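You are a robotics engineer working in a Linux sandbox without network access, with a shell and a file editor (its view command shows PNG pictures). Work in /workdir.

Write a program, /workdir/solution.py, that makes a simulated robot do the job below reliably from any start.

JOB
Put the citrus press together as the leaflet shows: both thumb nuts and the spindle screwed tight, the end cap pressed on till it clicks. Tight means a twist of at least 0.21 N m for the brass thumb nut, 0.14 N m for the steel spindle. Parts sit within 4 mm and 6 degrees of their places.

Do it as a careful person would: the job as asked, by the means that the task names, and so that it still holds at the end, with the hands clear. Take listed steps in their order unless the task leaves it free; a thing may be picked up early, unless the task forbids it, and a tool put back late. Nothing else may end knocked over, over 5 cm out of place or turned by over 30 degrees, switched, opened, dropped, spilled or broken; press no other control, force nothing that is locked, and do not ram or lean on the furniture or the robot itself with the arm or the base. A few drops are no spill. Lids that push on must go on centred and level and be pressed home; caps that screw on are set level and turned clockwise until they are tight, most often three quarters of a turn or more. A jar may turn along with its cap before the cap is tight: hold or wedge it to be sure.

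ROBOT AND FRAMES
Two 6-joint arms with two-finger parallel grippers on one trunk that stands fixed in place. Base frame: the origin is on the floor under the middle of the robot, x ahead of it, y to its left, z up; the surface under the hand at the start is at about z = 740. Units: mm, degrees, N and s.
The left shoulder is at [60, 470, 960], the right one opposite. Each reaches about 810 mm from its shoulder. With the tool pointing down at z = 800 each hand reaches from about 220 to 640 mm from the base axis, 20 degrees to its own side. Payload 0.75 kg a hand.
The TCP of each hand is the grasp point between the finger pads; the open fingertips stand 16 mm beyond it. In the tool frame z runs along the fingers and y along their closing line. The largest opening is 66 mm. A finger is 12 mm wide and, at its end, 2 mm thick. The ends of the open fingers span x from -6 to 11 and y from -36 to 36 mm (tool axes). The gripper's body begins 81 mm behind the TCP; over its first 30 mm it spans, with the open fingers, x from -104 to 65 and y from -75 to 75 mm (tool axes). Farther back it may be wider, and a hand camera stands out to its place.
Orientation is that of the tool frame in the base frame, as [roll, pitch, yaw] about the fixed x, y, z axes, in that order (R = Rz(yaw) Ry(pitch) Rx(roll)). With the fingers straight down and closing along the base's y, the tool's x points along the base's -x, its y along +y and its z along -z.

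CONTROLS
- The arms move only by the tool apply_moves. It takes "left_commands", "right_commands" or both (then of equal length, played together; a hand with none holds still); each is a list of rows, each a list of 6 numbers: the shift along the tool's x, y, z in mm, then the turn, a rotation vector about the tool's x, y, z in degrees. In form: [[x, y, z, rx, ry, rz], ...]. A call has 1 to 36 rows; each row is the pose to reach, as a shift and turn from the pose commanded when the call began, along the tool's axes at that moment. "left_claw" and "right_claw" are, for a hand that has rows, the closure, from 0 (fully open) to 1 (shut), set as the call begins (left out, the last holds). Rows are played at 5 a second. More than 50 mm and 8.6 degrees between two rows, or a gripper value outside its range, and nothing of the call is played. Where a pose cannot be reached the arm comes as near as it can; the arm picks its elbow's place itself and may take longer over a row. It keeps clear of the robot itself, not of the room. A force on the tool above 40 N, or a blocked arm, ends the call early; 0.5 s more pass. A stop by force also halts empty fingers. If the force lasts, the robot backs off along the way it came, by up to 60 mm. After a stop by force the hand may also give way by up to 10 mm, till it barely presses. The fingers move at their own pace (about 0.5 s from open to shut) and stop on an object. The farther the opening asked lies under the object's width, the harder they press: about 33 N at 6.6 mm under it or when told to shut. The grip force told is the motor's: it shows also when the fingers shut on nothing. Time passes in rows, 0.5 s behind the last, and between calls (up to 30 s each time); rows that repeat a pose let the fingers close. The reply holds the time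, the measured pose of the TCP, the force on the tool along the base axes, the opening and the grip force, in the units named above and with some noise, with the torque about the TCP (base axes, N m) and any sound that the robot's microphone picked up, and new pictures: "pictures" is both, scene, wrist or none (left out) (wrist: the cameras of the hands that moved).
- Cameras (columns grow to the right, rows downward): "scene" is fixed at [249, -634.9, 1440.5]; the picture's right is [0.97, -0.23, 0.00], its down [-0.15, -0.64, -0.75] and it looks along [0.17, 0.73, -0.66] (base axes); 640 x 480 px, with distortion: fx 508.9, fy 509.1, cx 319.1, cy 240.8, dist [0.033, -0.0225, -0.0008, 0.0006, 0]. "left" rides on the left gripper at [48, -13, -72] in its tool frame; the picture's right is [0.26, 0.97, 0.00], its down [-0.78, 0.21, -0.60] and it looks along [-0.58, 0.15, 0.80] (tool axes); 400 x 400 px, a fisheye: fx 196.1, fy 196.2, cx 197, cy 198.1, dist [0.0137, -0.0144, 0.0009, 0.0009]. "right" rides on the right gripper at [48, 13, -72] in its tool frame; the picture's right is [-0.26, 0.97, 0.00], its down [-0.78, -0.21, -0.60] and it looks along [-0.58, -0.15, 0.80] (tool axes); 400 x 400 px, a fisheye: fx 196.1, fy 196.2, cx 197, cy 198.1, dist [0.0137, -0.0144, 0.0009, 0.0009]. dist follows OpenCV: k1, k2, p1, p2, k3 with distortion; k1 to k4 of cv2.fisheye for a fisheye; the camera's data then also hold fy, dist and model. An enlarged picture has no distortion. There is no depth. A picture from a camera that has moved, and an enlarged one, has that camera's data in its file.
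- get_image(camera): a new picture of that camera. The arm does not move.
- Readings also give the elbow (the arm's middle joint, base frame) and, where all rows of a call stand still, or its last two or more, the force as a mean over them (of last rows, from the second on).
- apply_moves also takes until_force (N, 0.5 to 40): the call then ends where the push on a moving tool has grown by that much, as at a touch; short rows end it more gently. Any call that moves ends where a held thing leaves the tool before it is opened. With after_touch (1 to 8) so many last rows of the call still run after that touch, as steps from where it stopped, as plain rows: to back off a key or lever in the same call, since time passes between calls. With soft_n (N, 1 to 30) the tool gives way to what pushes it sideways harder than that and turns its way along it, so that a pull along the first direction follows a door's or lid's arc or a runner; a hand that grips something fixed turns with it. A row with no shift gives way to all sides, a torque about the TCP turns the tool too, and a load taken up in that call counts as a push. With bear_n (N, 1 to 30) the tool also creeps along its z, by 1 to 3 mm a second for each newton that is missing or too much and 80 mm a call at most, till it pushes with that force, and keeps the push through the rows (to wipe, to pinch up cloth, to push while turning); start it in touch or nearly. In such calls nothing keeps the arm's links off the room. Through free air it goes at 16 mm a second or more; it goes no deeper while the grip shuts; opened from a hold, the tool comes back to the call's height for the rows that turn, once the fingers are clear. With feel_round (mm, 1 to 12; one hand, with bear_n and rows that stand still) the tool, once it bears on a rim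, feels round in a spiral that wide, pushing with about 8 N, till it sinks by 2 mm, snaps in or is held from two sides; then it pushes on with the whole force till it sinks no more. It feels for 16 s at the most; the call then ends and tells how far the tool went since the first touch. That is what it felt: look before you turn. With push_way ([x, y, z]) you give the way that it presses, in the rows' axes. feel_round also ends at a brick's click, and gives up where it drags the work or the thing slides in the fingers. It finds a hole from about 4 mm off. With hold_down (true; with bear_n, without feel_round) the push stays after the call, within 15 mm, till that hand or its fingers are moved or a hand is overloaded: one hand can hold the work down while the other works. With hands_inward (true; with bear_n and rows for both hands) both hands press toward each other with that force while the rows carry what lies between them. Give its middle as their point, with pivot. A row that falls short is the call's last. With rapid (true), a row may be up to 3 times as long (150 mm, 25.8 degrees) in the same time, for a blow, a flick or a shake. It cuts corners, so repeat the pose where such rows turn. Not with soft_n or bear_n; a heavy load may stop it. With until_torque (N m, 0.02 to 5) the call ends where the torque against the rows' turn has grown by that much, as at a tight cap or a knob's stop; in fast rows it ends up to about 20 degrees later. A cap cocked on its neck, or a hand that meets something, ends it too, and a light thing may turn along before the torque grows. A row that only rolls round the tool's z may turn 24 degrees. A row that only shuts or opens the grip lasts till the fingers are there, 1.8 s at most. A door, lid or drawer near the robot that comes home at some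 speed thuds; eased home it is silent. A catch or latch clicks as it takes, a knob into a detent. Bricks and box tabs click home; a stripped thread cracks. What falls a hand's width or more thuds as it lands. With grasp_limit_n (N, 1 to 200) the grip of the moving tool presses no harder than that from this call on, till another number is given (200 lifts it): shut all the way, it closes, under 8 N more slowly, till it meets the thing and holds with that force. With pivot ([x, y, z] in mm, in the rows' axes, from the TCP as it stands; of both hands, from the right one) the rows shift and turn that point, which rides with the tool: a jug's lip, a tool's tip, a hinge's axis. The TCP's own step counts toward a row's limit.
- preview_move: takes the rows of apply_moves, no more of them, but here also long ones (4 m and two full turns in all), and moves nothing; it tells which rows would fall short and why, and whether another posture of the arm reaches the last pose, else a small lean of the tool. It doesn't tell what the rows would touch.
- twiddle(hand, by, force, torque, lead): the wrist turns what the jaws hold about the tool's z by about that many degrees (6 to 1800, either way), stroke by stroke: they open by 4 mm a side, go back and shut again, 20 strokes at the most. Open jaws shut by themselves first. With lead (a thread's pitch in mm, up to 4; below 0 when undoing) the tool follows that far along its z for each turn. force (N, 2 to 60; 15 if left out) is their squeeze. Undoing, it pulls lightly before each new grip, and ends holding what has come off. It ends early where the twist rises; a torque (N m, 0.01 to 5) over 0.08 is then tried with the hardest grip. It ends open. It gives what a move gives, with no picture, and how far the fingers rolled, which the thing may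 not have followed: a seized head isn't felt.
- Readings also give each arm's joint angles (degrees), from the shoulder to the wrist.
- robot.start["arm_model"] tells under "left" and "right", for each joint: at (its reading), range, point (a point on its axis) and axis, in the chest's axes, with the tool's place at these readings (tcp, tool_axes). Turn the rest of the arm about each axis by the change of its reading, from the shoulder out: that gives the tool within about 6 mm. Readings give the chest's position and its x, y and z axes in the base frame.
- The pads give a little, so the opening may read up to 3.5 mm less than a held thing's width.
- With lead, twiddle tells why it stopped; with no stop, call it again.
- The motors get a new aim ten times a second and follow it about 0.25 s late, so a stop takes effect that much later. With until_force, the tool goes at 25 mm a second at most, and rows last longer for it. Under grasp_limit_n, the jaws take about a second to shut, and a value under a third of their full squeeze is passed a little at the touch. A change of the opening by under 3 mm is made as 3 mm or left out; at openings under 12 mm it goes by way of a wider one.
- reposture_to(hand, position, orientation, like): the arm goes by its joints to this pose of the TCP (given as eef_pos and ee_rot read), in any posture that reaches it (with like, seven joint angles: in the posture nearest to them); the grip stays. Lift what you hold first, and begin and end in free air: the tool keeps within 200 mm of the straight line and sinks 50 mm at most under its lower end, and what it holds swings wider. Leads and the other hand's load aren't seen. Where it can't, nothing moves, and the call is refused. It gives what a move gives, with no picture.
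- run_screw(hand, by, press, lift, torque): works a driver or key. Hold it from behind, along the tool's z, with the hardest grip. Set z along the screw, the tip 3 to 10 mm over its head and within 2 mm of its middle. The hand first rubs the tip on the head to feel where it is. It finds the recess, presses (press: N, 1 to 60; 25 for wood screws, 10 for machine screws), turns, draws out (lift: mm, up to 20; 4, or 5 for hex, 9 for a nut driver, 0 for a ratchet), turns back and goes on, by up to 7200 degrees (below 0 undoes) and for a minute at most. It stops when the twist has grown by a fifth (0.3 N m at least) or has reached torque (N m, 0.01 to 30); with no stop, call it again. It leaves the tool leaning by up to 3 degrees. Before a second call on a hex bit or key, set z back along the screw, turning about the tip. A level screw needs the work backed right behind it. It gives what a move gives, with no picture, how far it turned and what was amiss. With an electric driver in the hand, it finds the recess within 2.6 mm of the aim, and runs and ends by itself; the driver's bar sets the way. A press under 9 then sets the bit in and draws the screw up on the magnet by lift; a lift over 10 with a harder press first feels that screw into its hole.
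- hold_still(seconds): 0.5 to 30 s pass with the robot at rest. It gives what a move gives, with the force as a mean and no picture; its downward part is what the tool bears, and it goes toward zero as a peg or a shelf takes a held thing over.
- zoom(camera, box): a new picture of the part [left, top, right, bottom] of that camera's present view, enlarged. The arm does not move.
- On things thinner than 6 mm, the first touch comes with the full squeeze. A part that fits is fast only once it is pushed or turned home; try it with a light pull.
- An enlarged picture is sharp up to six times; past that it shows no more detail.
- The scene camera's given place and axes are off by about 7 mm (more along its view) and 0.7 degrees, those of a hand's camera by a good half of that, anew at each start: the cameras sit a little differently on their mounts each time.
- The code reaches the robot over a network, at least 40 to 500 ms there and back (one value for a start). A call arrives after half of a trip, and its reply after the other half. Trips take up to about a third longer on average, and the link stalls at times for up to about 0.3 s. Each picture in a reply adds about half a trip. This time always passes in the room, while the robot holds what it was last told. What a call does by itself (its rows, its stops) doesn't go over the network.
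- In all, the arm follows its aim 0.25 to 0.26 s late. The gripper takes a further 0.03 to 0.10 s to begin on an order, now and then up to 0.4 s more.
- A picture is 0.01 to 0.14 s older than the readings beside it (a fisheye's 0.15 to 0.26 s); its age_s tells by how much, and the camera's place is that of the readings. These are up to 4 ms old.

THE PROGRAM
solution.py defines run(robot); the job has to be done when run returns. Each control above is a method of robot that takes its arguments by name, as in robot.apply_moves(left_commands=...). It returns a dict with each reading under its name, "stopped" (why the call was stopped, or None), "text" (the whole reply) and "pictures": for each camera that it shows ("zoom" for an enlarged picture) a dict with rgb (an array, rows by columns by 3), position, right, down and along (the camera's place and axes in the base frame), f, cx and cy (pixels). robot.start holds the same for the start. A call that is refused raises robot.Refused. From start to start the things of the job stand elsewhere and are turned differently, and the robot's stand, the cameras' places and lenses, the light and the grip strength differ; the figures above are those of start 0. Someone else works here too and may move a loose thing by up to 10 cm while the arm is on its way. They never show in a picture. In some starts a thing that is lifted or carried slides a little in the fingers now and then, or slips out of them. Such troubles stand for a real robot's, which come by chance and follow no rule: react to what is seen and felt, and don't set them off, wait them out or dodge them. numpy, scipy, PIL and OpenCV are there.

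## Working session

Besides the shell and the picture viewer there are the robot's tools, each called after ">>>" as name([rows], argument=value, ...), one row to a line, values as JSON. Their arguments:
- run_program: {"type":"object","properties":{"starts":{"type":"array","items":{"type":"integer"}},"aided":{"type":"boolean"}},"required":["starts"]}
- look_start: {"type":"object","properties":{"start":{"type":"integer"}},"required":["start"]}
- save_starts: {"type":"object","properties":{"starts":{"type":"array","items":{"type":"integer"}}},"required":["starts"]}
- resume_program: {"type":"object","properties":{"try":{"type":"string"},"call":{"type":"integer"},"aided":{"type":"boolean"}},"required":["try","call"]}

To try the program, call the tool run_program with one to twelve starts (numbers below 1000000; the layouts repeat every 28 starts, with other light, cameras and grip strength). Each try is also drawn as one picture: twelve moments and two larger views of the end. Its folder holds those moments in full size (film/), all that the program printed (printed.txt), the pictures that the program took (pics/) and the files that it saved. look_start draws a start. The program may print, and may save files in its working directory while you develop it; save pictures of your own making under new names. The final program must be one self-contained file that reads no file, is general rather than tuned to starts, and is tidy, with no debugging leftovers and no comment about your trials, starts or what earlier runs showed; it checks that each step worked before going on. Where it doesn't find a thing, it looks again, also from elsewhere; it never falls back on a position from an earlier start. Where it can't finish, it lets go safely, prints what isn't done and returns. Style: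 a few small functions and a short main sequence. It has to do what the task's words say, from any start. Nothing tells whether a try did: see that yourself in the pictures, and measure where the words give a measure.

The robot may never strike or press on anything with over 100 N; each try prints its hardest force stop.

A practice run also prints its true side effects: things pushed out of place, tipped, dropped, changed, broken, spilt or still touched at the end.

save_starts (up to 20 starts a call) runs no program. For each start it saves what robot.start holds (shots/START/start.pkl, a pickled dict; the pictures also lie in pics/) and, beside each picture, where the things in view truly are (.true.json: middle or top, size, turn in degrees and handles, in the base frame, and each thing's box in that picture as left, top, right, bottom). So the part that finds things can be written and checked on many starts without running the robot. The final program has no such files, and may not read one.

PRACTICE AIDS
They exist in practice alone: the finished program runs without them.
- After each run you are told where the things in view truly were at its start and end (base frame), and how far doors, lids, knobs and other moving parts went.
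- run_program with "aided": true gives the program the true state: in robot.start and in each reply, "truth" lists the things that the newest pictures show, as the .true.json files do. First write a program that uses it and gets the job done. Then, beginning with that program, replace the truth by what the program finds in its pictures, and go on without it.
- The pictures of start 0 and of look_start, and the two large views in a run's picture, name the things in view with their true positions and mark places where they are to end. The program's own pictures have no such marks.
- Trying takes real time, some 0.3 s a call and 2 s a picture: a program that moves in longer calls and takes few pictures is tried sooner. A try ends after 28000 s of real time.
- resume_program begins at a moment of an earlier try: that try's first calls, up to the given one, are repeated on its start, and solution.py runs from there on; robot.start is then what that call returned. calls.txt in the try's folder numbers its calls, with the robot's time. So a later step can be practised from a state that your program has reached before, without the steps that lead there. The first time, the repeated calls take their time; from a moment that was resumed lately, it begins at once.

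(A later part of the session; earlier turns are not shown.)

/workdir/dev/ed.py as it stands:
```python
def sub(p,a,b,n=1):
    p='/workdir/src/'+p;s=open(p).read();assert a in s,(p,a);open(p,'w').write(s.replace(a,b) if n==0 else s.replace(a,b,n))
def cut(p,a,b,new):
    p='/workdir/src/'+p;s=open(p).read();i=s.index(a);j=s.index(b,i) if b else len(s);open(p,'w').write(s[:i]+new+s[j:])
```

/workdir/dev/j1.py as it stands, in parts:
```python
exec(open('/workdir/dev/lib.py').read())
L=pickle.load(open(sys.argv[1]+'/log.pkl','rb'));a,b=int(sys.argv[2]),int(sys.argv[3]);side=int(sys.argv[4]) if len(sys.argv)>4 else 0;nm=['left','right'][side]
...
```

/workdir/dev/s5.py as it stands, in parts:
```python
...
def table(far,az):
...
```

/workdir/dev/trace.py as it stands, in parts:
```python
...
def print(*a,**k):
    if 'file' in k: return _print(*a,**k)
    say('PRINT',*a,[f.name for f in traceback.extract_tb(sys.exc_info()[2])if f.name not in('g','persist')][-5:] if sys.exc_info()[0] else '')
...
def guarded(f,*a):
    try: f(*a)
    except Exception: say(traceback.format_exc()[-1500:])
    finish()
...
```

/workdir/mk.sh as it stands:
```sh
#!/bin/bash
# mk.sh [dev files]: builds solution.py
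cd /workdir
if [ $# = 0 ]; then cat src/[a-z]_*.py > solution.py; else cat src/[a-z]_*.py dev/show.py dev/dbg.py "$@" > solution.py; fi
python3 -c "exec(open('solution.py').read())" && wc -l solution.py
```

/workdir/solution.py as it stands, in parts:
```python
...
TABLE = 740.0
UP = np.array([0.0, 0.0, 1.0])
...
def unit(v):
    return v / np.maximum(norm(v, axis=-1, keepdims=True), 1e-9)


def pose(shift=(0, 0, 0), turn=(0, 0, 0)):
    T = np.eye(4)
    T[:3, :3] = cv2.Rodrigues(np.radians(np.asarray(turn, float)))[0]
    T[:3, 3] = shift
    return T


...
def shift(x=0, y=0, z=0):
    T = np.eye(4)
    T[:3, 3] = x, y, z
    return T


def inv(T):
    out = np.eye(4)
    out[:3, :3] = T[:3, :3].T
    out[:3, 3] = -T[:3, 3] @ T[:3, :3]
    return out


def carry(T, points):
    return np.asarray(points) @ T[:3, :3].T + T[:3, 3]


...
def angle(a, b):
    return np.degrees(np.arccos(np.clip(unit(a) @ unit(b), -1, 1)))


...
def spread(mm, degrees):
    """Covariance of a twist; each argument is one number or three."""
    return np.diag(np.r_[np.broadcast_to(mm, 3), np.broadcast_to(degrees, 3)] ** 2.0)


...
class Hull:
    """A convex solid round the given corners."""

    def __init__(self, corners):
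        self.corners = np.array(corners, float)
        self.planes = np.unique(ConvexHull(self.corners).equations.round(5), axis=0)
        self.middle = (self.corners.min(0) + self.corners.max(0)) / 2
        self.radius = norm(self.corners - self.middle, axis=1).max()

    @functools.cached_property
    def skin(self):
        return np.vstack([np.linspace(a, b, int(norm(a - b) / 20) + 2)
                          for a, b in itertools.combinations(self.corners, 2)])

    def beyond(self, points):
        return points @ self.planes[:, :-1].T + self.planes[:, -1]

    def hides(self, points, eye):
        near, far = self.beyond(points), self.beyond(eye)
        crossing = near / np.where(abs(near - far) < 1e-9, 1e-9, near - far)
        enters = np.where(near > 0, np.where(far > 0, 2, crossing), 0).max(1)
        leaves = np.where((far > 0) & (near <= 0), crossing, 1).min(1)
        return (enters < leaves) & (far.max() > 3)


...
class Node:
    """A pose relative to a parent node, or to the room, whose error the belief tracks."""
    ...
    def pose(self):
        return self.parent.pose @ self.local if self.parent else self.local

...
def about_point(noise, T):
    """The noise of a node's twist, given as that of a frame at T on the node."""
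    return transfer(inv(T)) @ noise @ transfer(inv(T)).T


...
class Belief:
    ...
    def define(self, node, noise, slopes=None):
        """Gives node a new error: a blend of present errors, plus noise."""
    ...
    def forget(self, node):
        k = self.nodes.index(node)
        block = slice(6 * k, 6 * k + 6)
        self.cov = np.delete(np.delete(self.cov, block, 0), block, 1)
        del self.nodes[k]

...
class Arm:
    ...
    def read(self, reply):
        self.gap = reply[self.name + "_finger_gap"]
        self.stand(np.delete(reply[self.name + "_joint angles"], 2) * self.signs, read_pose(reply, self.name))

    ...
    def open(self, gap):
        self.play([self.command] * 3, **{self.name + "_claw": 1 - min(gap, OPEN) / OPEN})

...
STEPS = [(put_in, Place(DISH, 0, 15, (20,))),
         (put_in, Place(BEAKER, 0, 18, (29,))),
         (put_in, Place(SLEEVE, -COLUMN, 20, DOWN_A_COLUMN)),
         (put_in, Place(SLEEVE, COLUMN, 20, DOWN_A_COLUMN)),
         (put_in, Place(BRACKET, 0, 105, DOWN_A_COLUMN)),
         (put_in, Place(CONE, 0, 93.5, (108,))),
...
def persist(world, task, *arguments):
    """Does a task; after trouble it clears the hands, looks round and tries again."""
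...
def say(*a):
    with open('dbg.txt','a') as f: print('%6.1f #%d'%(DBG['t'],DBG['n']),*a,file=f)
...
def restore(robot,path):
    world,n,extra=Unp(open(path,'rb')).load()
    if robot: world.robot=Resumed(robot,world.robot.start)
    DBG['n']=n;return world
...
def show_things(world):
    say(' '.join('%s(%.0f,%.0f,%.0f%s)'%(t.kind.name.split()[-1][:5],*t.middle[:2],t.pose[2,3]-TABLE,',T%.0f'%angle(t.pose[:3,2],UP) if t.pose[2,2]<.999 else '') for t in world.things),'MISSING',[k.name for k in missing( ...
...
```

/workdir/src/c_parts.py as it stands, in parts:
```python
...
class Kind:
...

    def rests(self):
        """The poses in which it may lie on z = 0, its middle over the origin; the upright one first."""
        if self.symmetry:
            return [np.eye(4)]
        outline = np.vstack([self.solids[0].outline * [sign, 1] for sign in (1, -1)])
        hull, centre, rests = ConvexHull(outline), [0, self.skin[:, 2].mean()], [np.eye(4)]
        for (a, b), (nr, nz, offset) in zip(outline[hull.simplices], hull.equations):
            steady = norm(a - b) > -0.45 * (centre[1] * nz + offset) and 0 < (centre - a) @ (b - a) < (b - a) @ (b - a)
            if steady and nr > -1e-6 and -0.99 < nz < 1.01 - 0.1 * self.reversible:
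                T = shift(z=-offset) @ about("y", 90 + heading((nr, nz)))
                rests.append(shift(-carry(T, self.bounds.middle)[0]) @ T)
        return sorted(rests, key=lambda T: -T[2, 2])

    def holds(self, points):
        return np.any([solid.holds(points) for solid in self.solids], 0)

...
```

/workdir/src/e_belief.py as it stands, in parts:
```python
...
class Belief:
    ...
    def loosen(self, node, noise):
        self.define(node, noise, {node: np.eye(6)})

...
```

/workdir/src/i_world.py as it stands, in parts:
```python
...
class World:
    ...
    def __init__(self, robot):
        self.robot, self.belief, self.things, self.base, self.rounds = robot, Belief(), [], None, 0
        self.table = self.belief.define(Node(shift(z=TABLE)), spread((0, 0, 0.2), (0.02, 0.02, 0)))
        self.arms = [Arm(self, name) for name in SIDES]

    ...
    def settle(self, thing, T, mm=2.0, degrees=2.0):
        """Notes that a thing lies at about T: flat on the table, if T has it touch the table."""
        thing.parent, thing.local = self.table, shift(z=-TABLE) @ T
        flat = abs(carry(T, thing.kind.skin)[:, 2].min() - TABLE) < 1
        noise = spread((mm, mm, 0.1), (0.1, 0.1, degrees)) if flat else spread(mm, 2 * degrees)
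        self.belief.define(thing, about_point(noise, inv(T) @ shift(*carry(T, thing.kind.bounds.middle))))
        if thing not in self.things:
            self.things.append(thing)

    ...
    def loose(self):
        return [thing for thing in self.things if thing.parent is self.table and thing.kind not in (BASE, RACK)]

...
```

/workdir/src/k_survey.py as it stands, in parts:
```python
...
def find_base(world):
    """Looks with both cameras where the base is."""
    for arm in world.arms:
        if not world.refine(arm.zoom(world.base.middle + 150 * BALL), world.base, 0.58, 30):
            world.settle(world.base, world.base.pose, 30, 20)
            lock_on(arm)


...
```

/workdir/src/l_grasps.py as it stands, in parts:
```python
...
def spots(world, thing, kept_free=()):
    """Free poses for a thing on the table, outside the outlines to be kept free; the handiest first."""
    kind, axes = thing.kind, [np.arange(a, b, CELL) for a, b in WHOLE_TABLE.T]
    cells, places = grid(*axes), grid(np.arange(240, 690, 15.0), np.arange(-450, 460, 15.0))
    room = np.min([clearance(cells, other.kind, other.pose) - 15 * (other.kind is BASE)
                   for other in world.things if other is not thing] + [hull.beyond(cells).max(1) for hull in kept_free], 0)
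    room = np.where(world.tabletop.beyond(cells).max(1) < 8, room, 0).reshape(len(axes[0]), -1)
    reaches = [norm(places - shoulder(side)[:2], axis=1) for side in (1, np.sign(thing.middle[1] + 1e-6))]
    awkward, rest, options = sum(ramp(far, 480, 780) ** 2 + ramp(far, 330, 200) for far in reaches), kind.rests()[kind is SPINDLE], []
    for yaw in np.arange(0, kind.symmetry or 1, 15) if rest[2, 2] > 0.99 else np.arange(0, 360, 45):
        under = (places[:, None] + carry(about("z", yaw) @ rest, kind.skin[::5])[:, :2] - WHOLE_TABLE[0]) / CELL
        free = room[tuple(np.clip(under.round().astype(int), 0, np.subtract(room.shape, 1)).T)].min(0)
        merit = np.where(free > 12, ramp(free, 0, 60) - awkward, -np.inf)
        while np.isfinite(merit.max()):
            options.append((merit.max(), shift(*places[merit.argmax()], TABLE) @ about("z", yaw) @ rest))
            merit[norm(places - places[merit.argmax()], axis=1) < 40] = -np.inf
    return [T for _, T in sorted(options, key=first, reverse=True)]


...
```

```bash
cd /workdir; cat src/n_tow.py src/o_fitting.py src/q_main.py; cat dev/dbg.py dev/trace.py dev/ed.py dev/show.py
```

```text
# ---------------------------------------------------------------- bringing the base within reach
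# The nuts and the spindle are turned with the left hand upright over them. Where the base stands
# too far off for that, the hand pulls it nearer by one column, and it trails behind.

STATION = np.array([380.0, 90.0])
STRIDE = 10


def within_reach(T, spare=0):
    far = norm(carry(T, grid((-COLUMN, 0, COLUMN), [0], [0]))[:, :2] - shoulder(1)[:2], axis=1)
    return (far + spare < [535, 510, 535]).all()


def trailed(T, x, way):
    """The base's pose after a short pull on the column at x."""
    turn = np.degrees(x * way @ T[:3, 1] / (COLUMN ** 2 + 76 ** 2))
    return shift(*way) @ T @ shift(x) @ about("z", turn) @ shift(-x)


class Pull:
    """A straight pull on one column that brings the base within reach."""

    def __init__(self, world, x, way):
        self.world, self.x, self.way, self.trail = world, x, way, [world.base.pose]
        while not within_reach(self.trail[-1], 12) and len(self.trail) < 45:
            self.trail.append(trailed(self.trail[-1], x, STRIDE * way))
        self.outlines = [Hull(carry(T, BASE.outlines[0])[:, :2]) for T in self.trail]
        self.hand, self.hold, self.visit = [], None, None

    def nearest(self, thing, T):
        """How near the base comes to a thing at T, less what is allowed for its straying."""
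        points = carry(T, thing.kind.skin[::3])[:, :2]
        gaps = [outline.beyond(points).max(1).min() for outline in self.outlines]
        return min(gap - min(10 + k, 22, gaps[0] - 3 + k / 2) for k, gap in enumerate(gaps))

    def cost(self):
        hit = [thing.kind for thing in self.world.things if thing.kind is not BASE and self.nearest(thing, thing.pose) < 0]
        overhang = self.world.tabletop.beyond(self.outlines[-1].corners).max()
        if RACK in hit or overhang > 25 or not within_reach(self.trail[-1]):
            return np.inf
        return sum(3 if kind.symmetry else 1 for kind in hit) + len(self.trail) / 20 + norm(self.trail[-1][:2, 3] - STATION) / 120

    def find_grasp(self):
        """Chooses how the left hand takes the column, were the loose things out of the way."""
        arm, base = self.world.arms[0], self.world.base
        room = Room(arm, {thing: None for thing in self.world.things if thing.kind not in (BASE, RACK)})
        bare = Room(arm, {thing: None for thing in self.world.things if thing.kind is not RACK})
        frames = [base.pose @ shift(self.x) @ about("z", turn) for turn in range(0, 360, 15)]
        frames = [frame for frame in frames if angle(frame[:3, 0], -self.way) < 50]
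        options = [(visit.cost + hold.cost, hold, visit) for hold in HOLDS[BASE]
                   if (visit := best_visit(room, frames, hold, TIP - 15))]
        for _, self.hold, self.visit in sorted(options, key=first):
            T = self.visit.frame @ self.hold.pose
            down = straight(1, self.visit.above, T)
            along = down and straight(1, down[-1], shift(*self.way * STRIDE * len(self.trail)) @ T)
            if along and all(bare.gaps(q, self.hold.opening).min() > 3 for q in along):
                self.hand = down[-6:] + along
                return True
        return False

    def blocked_by(self, thing, T):
        room = Room(self.world.arms[0], {**dict.fromkeys(self.world.things), thing: T})
        return self.nearest(thing, T) < 0 or any(room.gaps(q, self.hold.opening).min(initial=9) < 3 for q in self.hand)


def set_aside(things, pull):
    """A move that takes one of these things out of the way of a pull, if there is one."""
    for thing in sorted(things, key=lambda thing: (not thing.kind.symmetry, -thing.middle[2])):
        free = (spot for spot in spots(pull.world, thing, pull.outlines[::3]) if not pull.blocked_by(thing, spot))
        if (move := move_aside(pull.world, thing, free)) or thing.kind.symmetry:
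            return move
    return None


def choose_pull(world):
    """The best pull, and the move that has to come before it, if any."""
    home = heading(shoulder(1) - world.base.middle)
    pulls = [Pull(world, x, about("z", home + turn)[:3, 0]) for x in (-COLUMN, COLUMN) for turn in range(-40, 61, 10)]
    for cost, pull in sorted(((pull.cost(), pull) for pull in pulls), key=first):
        if cost < np.inf and pull.find_grasp():
            blockers = [thing for thing in world.loose() if pull.blocked_by(thing, thing.pose)]
            move = set_aside(blockers, pull)
            if move or not blockers:
                return pull, move
    raise Trouble("the base cannot be pulled within reach")


def tow(pull):
    """Pulls the base some way, and looks where it has got to."""
    world = pull.world
    arm, base, T = world.arms[0], world.base, world.base.pose
    approach(arm, base, pull.hold, pull.visit)
    shut(arm, base, pull.hold)
    start, lead, out = arm.pose, 5 * pull.way, arm.way_out
    try:
        for far in np.linspace(0, STRIDE * min(len(pull.trail), 11), 6)[1:]:
            before, aim = arm.pose, shift(*pull.way * far) @ start
            arm.go(shift(*lead) @ aim, step=6, touching=True)
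            lead = np.clip(lead + 0.7 * (aim - arm.pose)[:3, 3], -30, 30)
            T = trailed(T, pull.x, (arm.pose - before)[:3, 3] * [0.88, 0.88, 0])
            arm.way_out = shift(*(arm.pose - start)[:2, 3]) @ out
        arm.go(arm.pose, touching=True)
    finally:
        world.settle(base, T, 6, 8)
    let_go(arm)
    stand_by(arm)
    find_base(world)


def bring_base_near(world):
    for _ in range(16):
        if within_reach(world.base.pose):
            return
        pull, move = choose_pull(world)
        if move:
            set_down(move)
        else:
            tow(pull)
    raise Trouble("the base did not come within reach")


# ---------------------------------------------------------------- fitting the parts

# A part's place in the press: how far toward a column, the height of its underside,
# and the heights at which it may catch on its way down.
Place = namedtuple("Place", "kind x seat gates")
DOWN_A_COLUMN = (TIP, 206.5)


def frame_at(world, place, height):
    return world.base.pose @ shift(place.x, 0, height)


def fetch(world, place, height, most_tilt=180):
    """Gets the part into a hand, above its place. Gives that arm."""
    for _ in range(6):
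        things = [thing for thing in world.loose() if thing.kind is place.kind]
        if not things:
            raise Trouble(f"the {place.kind.name} was not found")
        move, final = next_move(world, things, frame_at(world, place, height), most_tilt)
        if final:
            pick(move)
            travel(move.arm, move.place.above)
            watch(move.arm)
            return move.arm
        set_down(move)
    raise Trouble(f"the {place.kind.name} did not get to its place")


def wiggle(arm, goal, radius):
    """Rubs the held thing round in a spiral, out and in again."""
    turns = np.arange(1, 25)
    radii = radius * np.minimum(np.minimum(turns / 12, 1), (24 - turns) / 3)
    arm.go(*[tool_for(arm, goal @ shift(r * np.cos(a), r * np.sin(a)) @ about("z", r * np.sin(0.37 * a)))
             for r, a in zip(radii, turns * np.pi / 4)], step=8, touching=True)


def pass_gate(arm, place, gate):
    """Lowers the held thing past a height where it may catch."""
    thing, at = arm.held, functools.partial(frame_at, arm.world, place)
    threaded, deep = gate != place.gates[0], max(gate - 7, place.seat - 2)
    arm.go(tool_for(arm, at(gate + 7)), step=12, touching=threaded)
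    for attempt in range(4):
        watch(arm)
        align(arm, at(gate + 4), 1)
        arm.go(tool_for(arm, at(deep)), step=3, touching=True)
        if offset(thing, at(gate))[1] > -2.5:
            wiggle(arm, at(deep), 2 + attempt / 2)
        watch(arm)
        if offset(thing, at(gate))[1] < -2.5:
            return
        arm.go(tool_for(arm, at(gate + 7)), step=3, touching=True)
    raise Trouble(f"the {thing.kind.name} does not go in")


def inspect(world, thing, place):
    """Checks with both cameras that a part sits in its place."""
    for tries in (2, 16):
        world.mistrust(thing)
        found = [world.examine(arm, thing.middle, thing.kind.bounds.radius + 12, tries).get(thing) for arm in world.arms]
        sideways, height, tilt = offset(thing, frame_at(world, place, place.seat))
        if any(found) and sideways < 3.5 and abs(height) < 3 and tilt < 5:
            return
    world.belief.attach(thing, world.table, spread(1, 1))
    raise Trouble(f"the {thing.kind.name} does not sit in its place")


def release(arm, place):
    """Leaves the held part in the press, and checks how it sits."""
    world, thing = arm.world, arm.held
    world.belief.attach(thing, world.base, spread(1, 1.5))
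    let_go(arm)
    stand_by(arm)
    inspect(world, thing, place)


def put_in(world, place):
    arm = fetch(world, place, place.seat)
    for gate in place.gates:
        pass_gate(arm, place, gate)
    if offset(arm.held, frame_at(world, place, place.seat))[1] > 12:
        arm.go(tool_for(arm, frame_at(world, place, place.seat + 6)), step=12, touching=True)
    arm.go(tool_for(arm, frame_at(world, place, place.seat - 3)), step=3, touching=True)
    watch(arm)
    release(arm, place)


# ---------------------------------------------------------------- the job

STEPS = [(put_in, Place(DISH, 0, 15, (20,))),
         (put_in, Place(BEAKER, 0, 18, (29,))),
         (put_in, Place(SLEEVE, -COLUMN, 20, DOWN_A_COLUMN)),
         (put_in, Place(SLEEVE, COLUMN, 20, DOWN_A_COLUMN)),
         (put_in, Place(BRACKET, 0, 105, DOWN_A_COLUMN)),
         (put_in, Place(CONE, 0, 93.5, (108,))),
         (put_in, Place(SIEVE, 0, 115.5, (122.5,))),
         (put_in, Place(REAMER, 0, 125.5, (131.5,))),
         (put_in, Place(SPRING, -COLUMN, 113, DOWN_A_COLUMN)),
         (put_in, Place(SPRING, COLUMN, 113, DOWN_A_COLUMN)),
         (put_in, Place(PLATE, 0, 168, DOWN_A_COLUMN)),
         (put_in, Place(BRIDGE, 0, 206.5, (TIP,)))]


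def get_clear(arm):
    """After trouble: takes the hand out of where it is, and puts down what it still holds."""
    world, thing = arm.world, arm.held
    if thing and arm.gap < arm.hold.width / 2:
        world.lose(thing)
        thing = arm.held = None
    if not thing and arm.hold:
        arm.open(arm.hold.opening)
    if arm.way_out is None or norm(twist(arm.pose, arm.way_out)) > 10:
        with contextlib.suppress(Trouble):
            lift_out(arm)
    if thing:
        options = (visits(world, thing, spot)(arm, arm.hold) for spot in spots(world, thing)[:60])
        if (visit := next(filter(None, options), None)) is None:
            raise Trouble(f"there is no place to put the {thing.kind.name} down")
        put_down(arm, visit)
    stand_by(arm)


def persist(world, task, *arguments):
    """Does a task; after trouble it clears the hands, looks round and tries again."""
    for attempt in range(7):
        try:
            if attempt:
                for arm in world.arms:
                    get_clear(arm)
                find_base(world)
                look_round(world)
            return task(world, *arguments)
        except Trouble as trouble:
            print("Trouble:", trouble)
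    raise Trouble("too many tries")


def run(robot):
    world, left = World(robot), list(STEPS)
    try:
        survey(world)
        persist(world, bring_base_near)
        while left:
            persist(world, *left[0])
            del left[0]
        print("The press is put together.")
    except Trouble as trouble:
        print(f"Given up ({trouble}). Not done:", ", ".join(place.kind.name for _, place in left))
import pickle,time,os,sys,base64,zlib,traceback
np.set_printoptions(precision=2,suppress=True,linewidth=200)
DBG={'t':0,'n':0,'truth':[],'log':[],'pics':True,'t0':time.time()}
def say(*a):
    with open('dbg.txt','a') as f: print('%6.1f #%d'%(DBG['t'],DBG['n']),*a,file=f)
_call=World.call
def call(self,control,**k):
    before=[(a.command.copy(),a.reading.copy()) for a in self.arms]
    r=_call(self,control,**k);DBG['n']+=1;DBG['t']=r['time_s'];DBG['r']=r
    DBG['log'].append((control,k,before,{x:y for x,y in r.items() if x not in('pictures','truth')},DBG['n']))
    if r['stopped']: say(control,'STOPPED',r['stopped'])
    if r.get('sound') or 'ound' in r['text']: say('SOUND',[l for l in r['text'].split('\n') if 'ound' in l])
    return r
World.call=call
_zoom=Arm.zoom
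def zoom(self,points):
    v=_zoom(self,points)
    if v: DBG['n']+=1;v.n=DBG['n'];DBG['view']=v
    return v
Arm.zoom=zoom
_fit=fit
def fit(*a):
    s=_fit(*a);DBG['seen']=s;return s
_refine=World.refine
def refine(self,view,thing,*a,**k):
    ok=_refine(self,view,thing,*a,**k);s=DBG['seen']
    note=s and '%s%s %.2f n%d s%.1f'%('' if ok else 'X ',thing.kind.name.split()[-1],s.found,s.count,s.surprise)
    if s and 'notes' in DBG: DBG['notes'].append(note)
    elif thing.kind is BASE:
        say('  cal',view.camera.arm.name[0],view.n,note)
        if DBG['pics']: cv2.imwrite('v%04d.jpg'%view.n,label(overlay(view,[thing]),'#%d'%view.n)[...,::-1])
    return ok
World.refine=refine
_examine=World.examine
def examine(self,arm,centre,radius,tries=2):
    DBG['notes']=[];DBG['view']=None;r=_examine(self,arm,centre,radius,tries);v=DBG['view']
    say('  look',arm.name[0],'r%d'%radius,'; '.join(DBG.pop('notes')))
    if v and DBG['pics']:
        im=overlay(v,list(r),others=self.things,robot=DBG.get('robot',False));label(im,'#%d %s'%(v.n,arm.name[0]));cv2.imwrite('v%04d.jpg'%v.n,im[...,::-1],[1,92])
    return r
World.examine=examine
import types
def checkpoint(world,name,extra=None):
    m=types.ModuleType(__name__);m.__dict__.update(globals());old=sys.modules.get(__name__);sys.modules[__name__]=m
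    r=world.robot;world.robot=Kept(r.start)
    pickle.dump((world,DBG['n'],extra),open('ck_%s.pkl'%name,'wb'));world.robot=r;say('CHECKPOINT',name)
class Kept:
    def __init__(s,start): s.start=start
class Unp(pickle.Unpickler):
    def find_class(s,m,n): return globals()[n] if m in('<run_path>','__main__') else super().find_class(m,n)
class Resumed:
    def __init__(s,robot,start): s.robot=robot;s.start=start
    def __getattr__(s,k): return getattr(s.robot,k)
def restore(robot,path):
    world,n,extra=Unp(open(path,'rb')).load()
    if robot: world.robot=Resumed(robot,world.robot.start)
    DBG['n']=n;return world
Kind.__reduce__=lambda s:(kind_named,(s.name,))
def kind_named(n): return [k for k in LOOSE+[BASE] if k.name==n][0]
View.__getstate__=lambda s:{k:v for k,v in s.__dict__.items() if k not in('ridges','outlook')}
def show_things(world):
    say(' '.join('%s(%.0f,%.0f,%.0f%s)'%(t.kind.name.split()[-1][:5],*t.middle[:2],t.pose[2,3]-TABLE,',T%.0f'%angle(t.pose[:3,2],UP) if t.pose[2,2]<.999 else '') for t in world.things),'MISSING',[k.name for k in missing(world)])
def finish():
    pickle.dump(DBG['log'],open('log.pkl','wb'));say('real %.0f s cpu %.0f s'%(time.time()-DBG['t0'],time.process_time()))
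_follow=Arm.follow
def follow(self,path,touching=False):
    _follow(self,path,touching)
    if len(path)>14 and DBG.get('moves',True): say('    follow',self.name[0],len(path),'to',path[-1].round(),'dq',(self.joints-path[-1]).round(1))
Arm.follow=follow
_go=Arm.go
def go(self,*poses,**k):
    A=self.pose;_go(self,*poses,**k)
    if DBG.get('moves',True):
        F=np.array(DBG['r'][self.name+'_ft_force'])
        say('    go',self.name[0],'by',(poses[-1][:3,3]-A[:3,3]).round(1),'err',(self.pose[:3,3]-poses[-1][:3,3]).round(1),'%.2f'%norm(twist(self.pose,poses[-1])[3:]),'F',F.round(),'T' if k.get('touching') else '')
Arm.go=go
def wrap(name,before=None,after=None):
    f=globals()[name]
    def g(*a,**k):
        if before: before(*a,**k)
        r=f(*a,**k)
        if after: after(r,*a,**k)
        return r
    globals()[name]=g
def rep(thing,goal,m): say(m,thing.kind.name,'offset',np.array(offset(thing,goal)),(inv(goal)@thing.pose)[:3,3])
wrap('pick',lambda m:say('PICK',m.thing.kind.name,m.arm.name,m.thing.middle[:2].round(),'->',m.place.frame[:3,3].round(),'tilt',m.hold.tilt,'cost %.1f'%m.cost),lambda r,m:say('  held gap',m.arm.gap,'in hand',twist(inv(m.hold.pose),m.thing.local@inv(about('z',heading((m.thing.local@m.hold.pose)[:2,0]))))[:3] if 0 else twist(m.hold.pose,about('z',heading(m.hold.pose[:2,1])-heading(inv(m.thing.local)[:2,1]))@inv(m.thing.local))))
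wrap('tow',lambda p:say('TOW',p.x,round(heading(p.way)),len(p.trail),p.hold.tilt,'from',p.world.base.pose[:2,3],round(heading(p.world.base.pose[:2,0])),'expect',p.trail[min(len(p.trail)-1,10)][:2,3],round(heading(p.trail[min(len(p.trail)-1,10)][:2,0]))),lambda r,p:say('TOWED',p.world.base.pose[:2,3],round(heading(p.world.base.pose[:2,0]))))
wrap('wiggle',lambda a,g,r:rep(a.held,g,' WIGGLE'),lambda _,a,g,r:rep(a.held,g,' wiggled'))
wrap('pass_gate',None,lambda _,a,p,g:rep(a.held,frame_at(a.world,p,g),' gate %g'%g))
wrap('inspect',None,lambda _,w,t,p:rep(t,frame_at(w,p,p.seat),'DONE'))
wrap('look_round',None,lambda _,w:show_things(w))
wrap('survey',None,lambda _,w:(show_things(w),checkpoint(w,'survey')))
DBG['step']=0
def _after(r,w,task,*a):
    DBG['step']+=1;checkpoint(w,(a[0].kind.name.split()[-1]+('' if not a[0].x else '+' if a[0].x>0 else '-')) if a else 'towed')
wrap('persist',None,_after)
_print=print
def print(*a,**k):
    if 'file' in k: return _print(*a,**k)
    say('PRINT',*a,[f.name for f in traceback.extract_tb(sys.exc_info()[2])if f.name not in('g','persist')][-5:] if sys.exc_info()[0] else '')
_run=run
def guarded(f,*a):
    try: f(*a)
    except Exception: say(traceback.format_exc()[-1500:])
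    finish()
def run(robot): guarded(_run,robot)
def sub(p,a,b,n=1):
    p='/workdir/src/'+p;s=open(p).read();assert a in s,(p,a);open(p,'w').write(s.replace(a,b) if n==0 else s.replace(a,b,n))
def cut(p,a,b,new):
    p='/workdir/src/'+p;s=open(p).read();i=s.index(a);j=s.index(b,i) if b else len(s);open(p,'w').write(s[:i]+new+s[j:])
def overlay(view,things,scale=1,robot=False,others=None,col=(0,255,0),im=None):
    if im is None: im=cv2.resize(np.uint8(np.clip(view.image,0,255)),None,fx=scale,fy=scale,interpolation=cv2.INTER_CUBIC)
    C=inv(view.camera.pose)
    for t in things:
        E=view.edges_of(t.kind,C@t.pose,[o for o in (others or things) if o is not t],3)
        for a in view.project(carry(C@t.pose,E[:,:3])): im[int((a[1]+.5)*scale),int((a[0]+.5)*scale)]=col
    if robot:
        for T,h in view.robot_pieces():
            on=abs(h.beyond(h.corners))<.01
            for i,j in itertools.combinations(range(len(h.corners)),2):
                if (on[i]&on[j]).sum()>=2:
                    P=carry(C@T,segment(h.corners[i],h.corners[j],1.)[:,:3]);u=view.project(P[P[:,2]>5])
                    for a in u[view.shows(u)]: im[int((a[1]+.5)*scale),int((a[0]+.5)*scale)]=(0,255,255)
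    return im
def sheet(ims,cols,out,cell=None):
    if cell: ims=[cv2.resize(i,None,fx=cell/max(i.shape[:2]),fy=cell/max(i.shape[:2]),interpolation=cv2.INTER_AREA) if max(i.shape[:2])!=cell else i for i in ims]
    h=max(i.shape[0] for i in ims);w=max(i.shape[1] for i in ims);R=(len(ims)+cols-1)//cols
    S=np.zeros((h*R,w*cols,3),np.uint8)
    for k,i in enumerate(ims): S[k//cols*h:k//cols*h+i.shape[0],k%cols*w:k%cols*w+i.shape[1]]=i
    cv2.imwrite(out,S[...,::-1])
def label(im,text,y=16):
    cv2.putText(im,text,(4,y),0,.5,(0,0,0),3);cv2.putText(im,text,(4,y),0,.5,(255,255,255),1);return im
```

```bash
cd /workdir; cat > /tmp/e.py <<'EOF'
import sys; sys.path.insert(0,'/workdir/dev')
from ed import *
sub('c_parts.py','''    def rests(self):
        """The poses in which it may lie''','''    @functools.cached_property
    def rests(self):
        """The poses in which it may lie''')
sub('c_parts.py','''    def holds(self, points):
        return np.any([solid''','''    def at_rest(self, T):
        """The pose of rest on the table that is nearly T; None if there is none."""
        middle = carry(T, self.bounds.middle)
        for rest in self.rests:
            off, height = angle(T[:3, 2], UP) - angle(rest[:3, 2], UP), TABLE + carry(rest, self.bounds.middle)[2]
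            if abs(off) < 5 and abs(middle[2] - height) < 2:
                return pose((*middle[:2], height), off * unit(np.cross(T[:3, 2], UP))) @ shift(*-middle) @ T
        return None

    def holds(self, points):
        return np.any([solid''')
sub('h_search.py','kind.rests()','kind.rests',0)
sub('l_grasps.py','kind.rests()','kind.rests',0)
sub('i_world.py','''        self.table = self.belief.define(Node(shift(z=TABLE)), spread((0, 0, 0.2), (0.02, 0.02, 0)))
''','''        self.table = Node(shift(z=TABLE))
''')
cut('i_world.py','''        """Notes that a thing lies at''','''        if thing not in self.things:''','''        """Notes that a thing lies at about T."""
        flat = thing.kind.at_rest(T)
        T, noise = (T, spread(mm, 2 * degrees)) if flat is None else (flat, spread((mm, mm, 0.1), (0.05, 0.05, degrees)))
        thing.parent, thing.local = self.table, shift(z=-TABLE) @ T
        self.belief.define(thing, about_point(noise, inv(T) @ shift(*carry(T, thing.kind.bounds.middle))))
''')
EOF
python3 /tmp/e.py
cat > dev/r1.py <<'EOF'
def run(robot):
    def main():
        world=restore(robot,'/workdir/runs/021_start1/ck_sleeve+.pkl')
        say('table',world.table.local[:3,3],'base',world.base.pose[:3,3],world.base.pose[:3,2])
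        world.belief.forget(world.table);world.table.local=shift(z=TABLE)
        for t in world.loose():
            T=t.pose;low=carry(T,t.kind.skin)[:,2].min()-TABLE
            say(t.kind.name,round(low,2),round(angle(T[:3,2],UP),2))
            world.settle(t,shift(z=-low)@T,1,1)
        show_things(world)
        for step in STEPS[4:]: persist(world,*step)
    guarded(main)
EOF
./mk.sh dev/trace.py dev/r1.py; sed -n 560,570p runs/021_start1/calls.txt; grep -n "CHECKPOINT" runs/021_start1/dbg.txt
python3 - <<'EOF'
import os
os.chdir('/tmp')
exec(open('/workdir/solution.py').read())
w=restore(None,'/workdir/runs/021_start1/ck_sleeve+.pkl')
print(w.table.local[:3,3],w.base.pose[:3,3],angle(w.base.pose[:3,2],UP))
for t in w.things: print(t.kind.name,t.middle.round(),round(carry(t.pose,t.kind.skin)[:,2].min()-TABLE,2),round(angle(t.pose[:3,2],UP),2))
for a in w.arms: print(a.offsets.value,a.give.value)
EOF
```

```text
2022 solution.py
560 703.7 s zoom
561 705.7 s apply_moves
562 707.6 s apply_moves
563 710.8 s apply_moves
564 718.7 s apply_moves
565 720.2 s apply_moves
566 720.4 s zoom
567 721.0 s zoom
568 727.0 s apply_moves
569 728.4 s apply_moves
570 728.6 s zoom
24: 113.9 #110 CHECKPOINT survey
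130: 415.4 #383 CHECKPOINT towed
168: 479.9 #418 CHECKPOINT dish
202: 529.9 #450 CHECKPOINT beaker
255: 602.7 #499 CHECKPOINT sleeve-
325: 720.2 #567 CHECKPOINT sleeve+
```

```bash
cd /workdir; cat /tmp/dbg.txt | tail -22
```

```text
   0.0 #567 PRINT [ -0.     0.   739.71] [410.52 121.67 739.04] 0.260589324566394 
   0.0 #567 PRINT base [411. 122. 857.] -1.32 0.26 
   0.0 #567 PRINT sleeve [432. 175. 802.] 19.36 0.19 
   0.0 #567 PRINT bridge [296. 346. 746.] -1.45 0.13 
   0.0 #567 PRINT sleeve [390.  68. 802.] 19.44 0.27 
   0.0 #567 PRINT bracket [538. 312. 743.] -1.96 0.49 
   0.0 #567 PRINT end cap [307. 101. 747.] -1.43 0.11 
   0.0 #567 PRINT rack [ 503. -168.  757.] -0.86 0.03 
   0.0 #567 PRINT drip dish [411. 121. 760.] 13.22 0.14 
   0.0 #567 PRINT reamer [ 313. -246.  756.] -1.5 0.12 
   0.0 #567 PRINT press plate [379. 326. 750.] -1.58 0.17 
   0.0 #567 PRINT juice cone [350. -37. 753.] -1.54 0.1 
   0.0 #567 PRINT thumb nut [545. 165. 745.] -2.29 1.22 
   0.0 #567 PRINT pip sieve [ 293. -162.  747.] -1.5 0.12 
   0.0 #567 PRINT beaker [410. 121. 788.] 17.58 0.17 
   0.0 #567 PRINT spring [ 518. -286.  766.] -1.99 0.35 
   0.0 #567 PRINT spring [ 384. -221.  766.] -1.52 0.72 
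   0.0 #567 PRINT spindle [593.  32. 751.] -1.69 89.88 
   0.0 #567 PRINT thumb nut [284.  16. 746.] -1.15 0.09 
   0.0 #567 PRINT handwheel [303. 188. 745.] -0.92 0.09 
   0.0 #567 PRINT [-1.51  0.52  0.2   4.83  0.15 -0.08] [ 0.   -0.   -0.09  0.    0.    0.  ] 
   0.0 #567 PRINT [ 1.48  0.37 -0.26 -4.18 -0.48  0.89] [ 0.   -0.02  0.1   0.    0.    0.  ] 
```

```bash
cd /workdir; cat > dev/r1.py <<'EOF'
def run(robot):
    def main():
        world=restore(robot,'/workdir/runs/021_start1/ck_sleeve+.pkl')
        world.belief.forget(world.table);world.table.local=shift(z=TABLE)
        for t in world.things:
            if t.parent is world.table:
                T=t.pose;world.settle(t,shift(z=TABLE-carry(T,t.kind.skin)[:,2].min())@T,1,1)
        for a in world.arms: world.belief.loosen(a.offsets,spread(.15,.15))
        find_base(world)
        show_things(world)
        for step in STEPS[4:]: persist(world,*step)
    guarded(main)
EOF
./mk.sh dev/trace.py dev/r1.py
```

```text
2022 solution.py
```

>>> resume_program(try="021_start1", call=567)

```text
start 1: the program ran to its end; ended at 1160 s after 507 calls; force stops 1, the hardest at 42 N; side effects: cp cup on the floor; picture: runs/022_start1/film.png
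truly, at the start (base frame, mm): press base middle [449.0, 123.0, 857.0], turned -88.0 degrees; black drip dish middle [628.0, 314.0, 747.0], turned -85.0 degrees; juice beaker middle [708.0, 296.0, 770.0], turned 82.0 degrees; wide red bracket middle [539.0, 308.0, 744.0], turned -92.0 degrees; juice cone middle [352.0, -39.0, 754.0], turned -156.0 degrees; brass pip sieve middle [295.0, -163.0, 748.0], turned -110.0 degrees; ribbed reamer middle [314.0, -246.0, 757.0], turned -56.0 degrees; black sleeve middle [642.0, -131.0, 782.0], turned 98.0 degrees; return spring middle [519.0, -287.0, 767.0], turned 11.0 degrees; black sleeve middle [548.0, -28.0, 782.0], turned 60.0 degrees; return spring middle [385.0, -222.0, 767.0], turned 22.0 degrees; domed press plate middle [381.0, 322.0, 751.0], turned -88.0 degrees; narrow red bridge middle [299.0, 342.0, 747.0], turned -78.0 degrees; black handwheel middle [336.0, 193.0, 746.0], turned 79.0 degrees; brass thumb nut middle [357.0, 115.0, 747.0], turned 83.0 degrees; brass thumb nut middle [546.0, 162.0, 747.0], turned 58.0 degrees
truly, at the end (base frame, mm): press base middle [412.0, 119.0, 857.0], turned -111.0 degrees; black drip dish middle [412.0, 118.0, 761.0], turned -66.0 degrees; juice beaker middle [820.0, 851.0, 25.0], turned -135.0 degrees; wide red bracket middle [415.0, 175.0, 836.0], turned 174.0 degrees; juice cone middle [352.0, -39.0, 754.0], turned -156.0 degrees; brass pip sieve middle [295.0, -163.0, 748.0], turned -110.0 degrees; black sleeve middle [433.0, 173.0, 802.0], turned 150.0 degrees; return spring middle [519.0, -287.0, 767.0], turned 11.0 degrees; black sleeve middle [392.0, 65.0, 802.0], turned 43.0 degrees; return spring middle [385.0, -222.0, 767.0], turned 22.0 degrees; domed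 press plate middle [381.0, 322.0, 751.0], turned -88.0 degrees; narrow red bridge middle [299.0, 342.0, 747.0], turned -78.0 degrees; black handwheel middle [305.0, 185.0, 746.0], turned 79.0 degrees; brass thumb nut middle [286.0, 14.0, 747.0], turned 81.0 degrees; brass thumb nut middle [546.0, 162.0, 747.0], turned 58.0 degrees; steel spindle middle [594.0, 29.0, 753.0], turned 11.0 degrees
```

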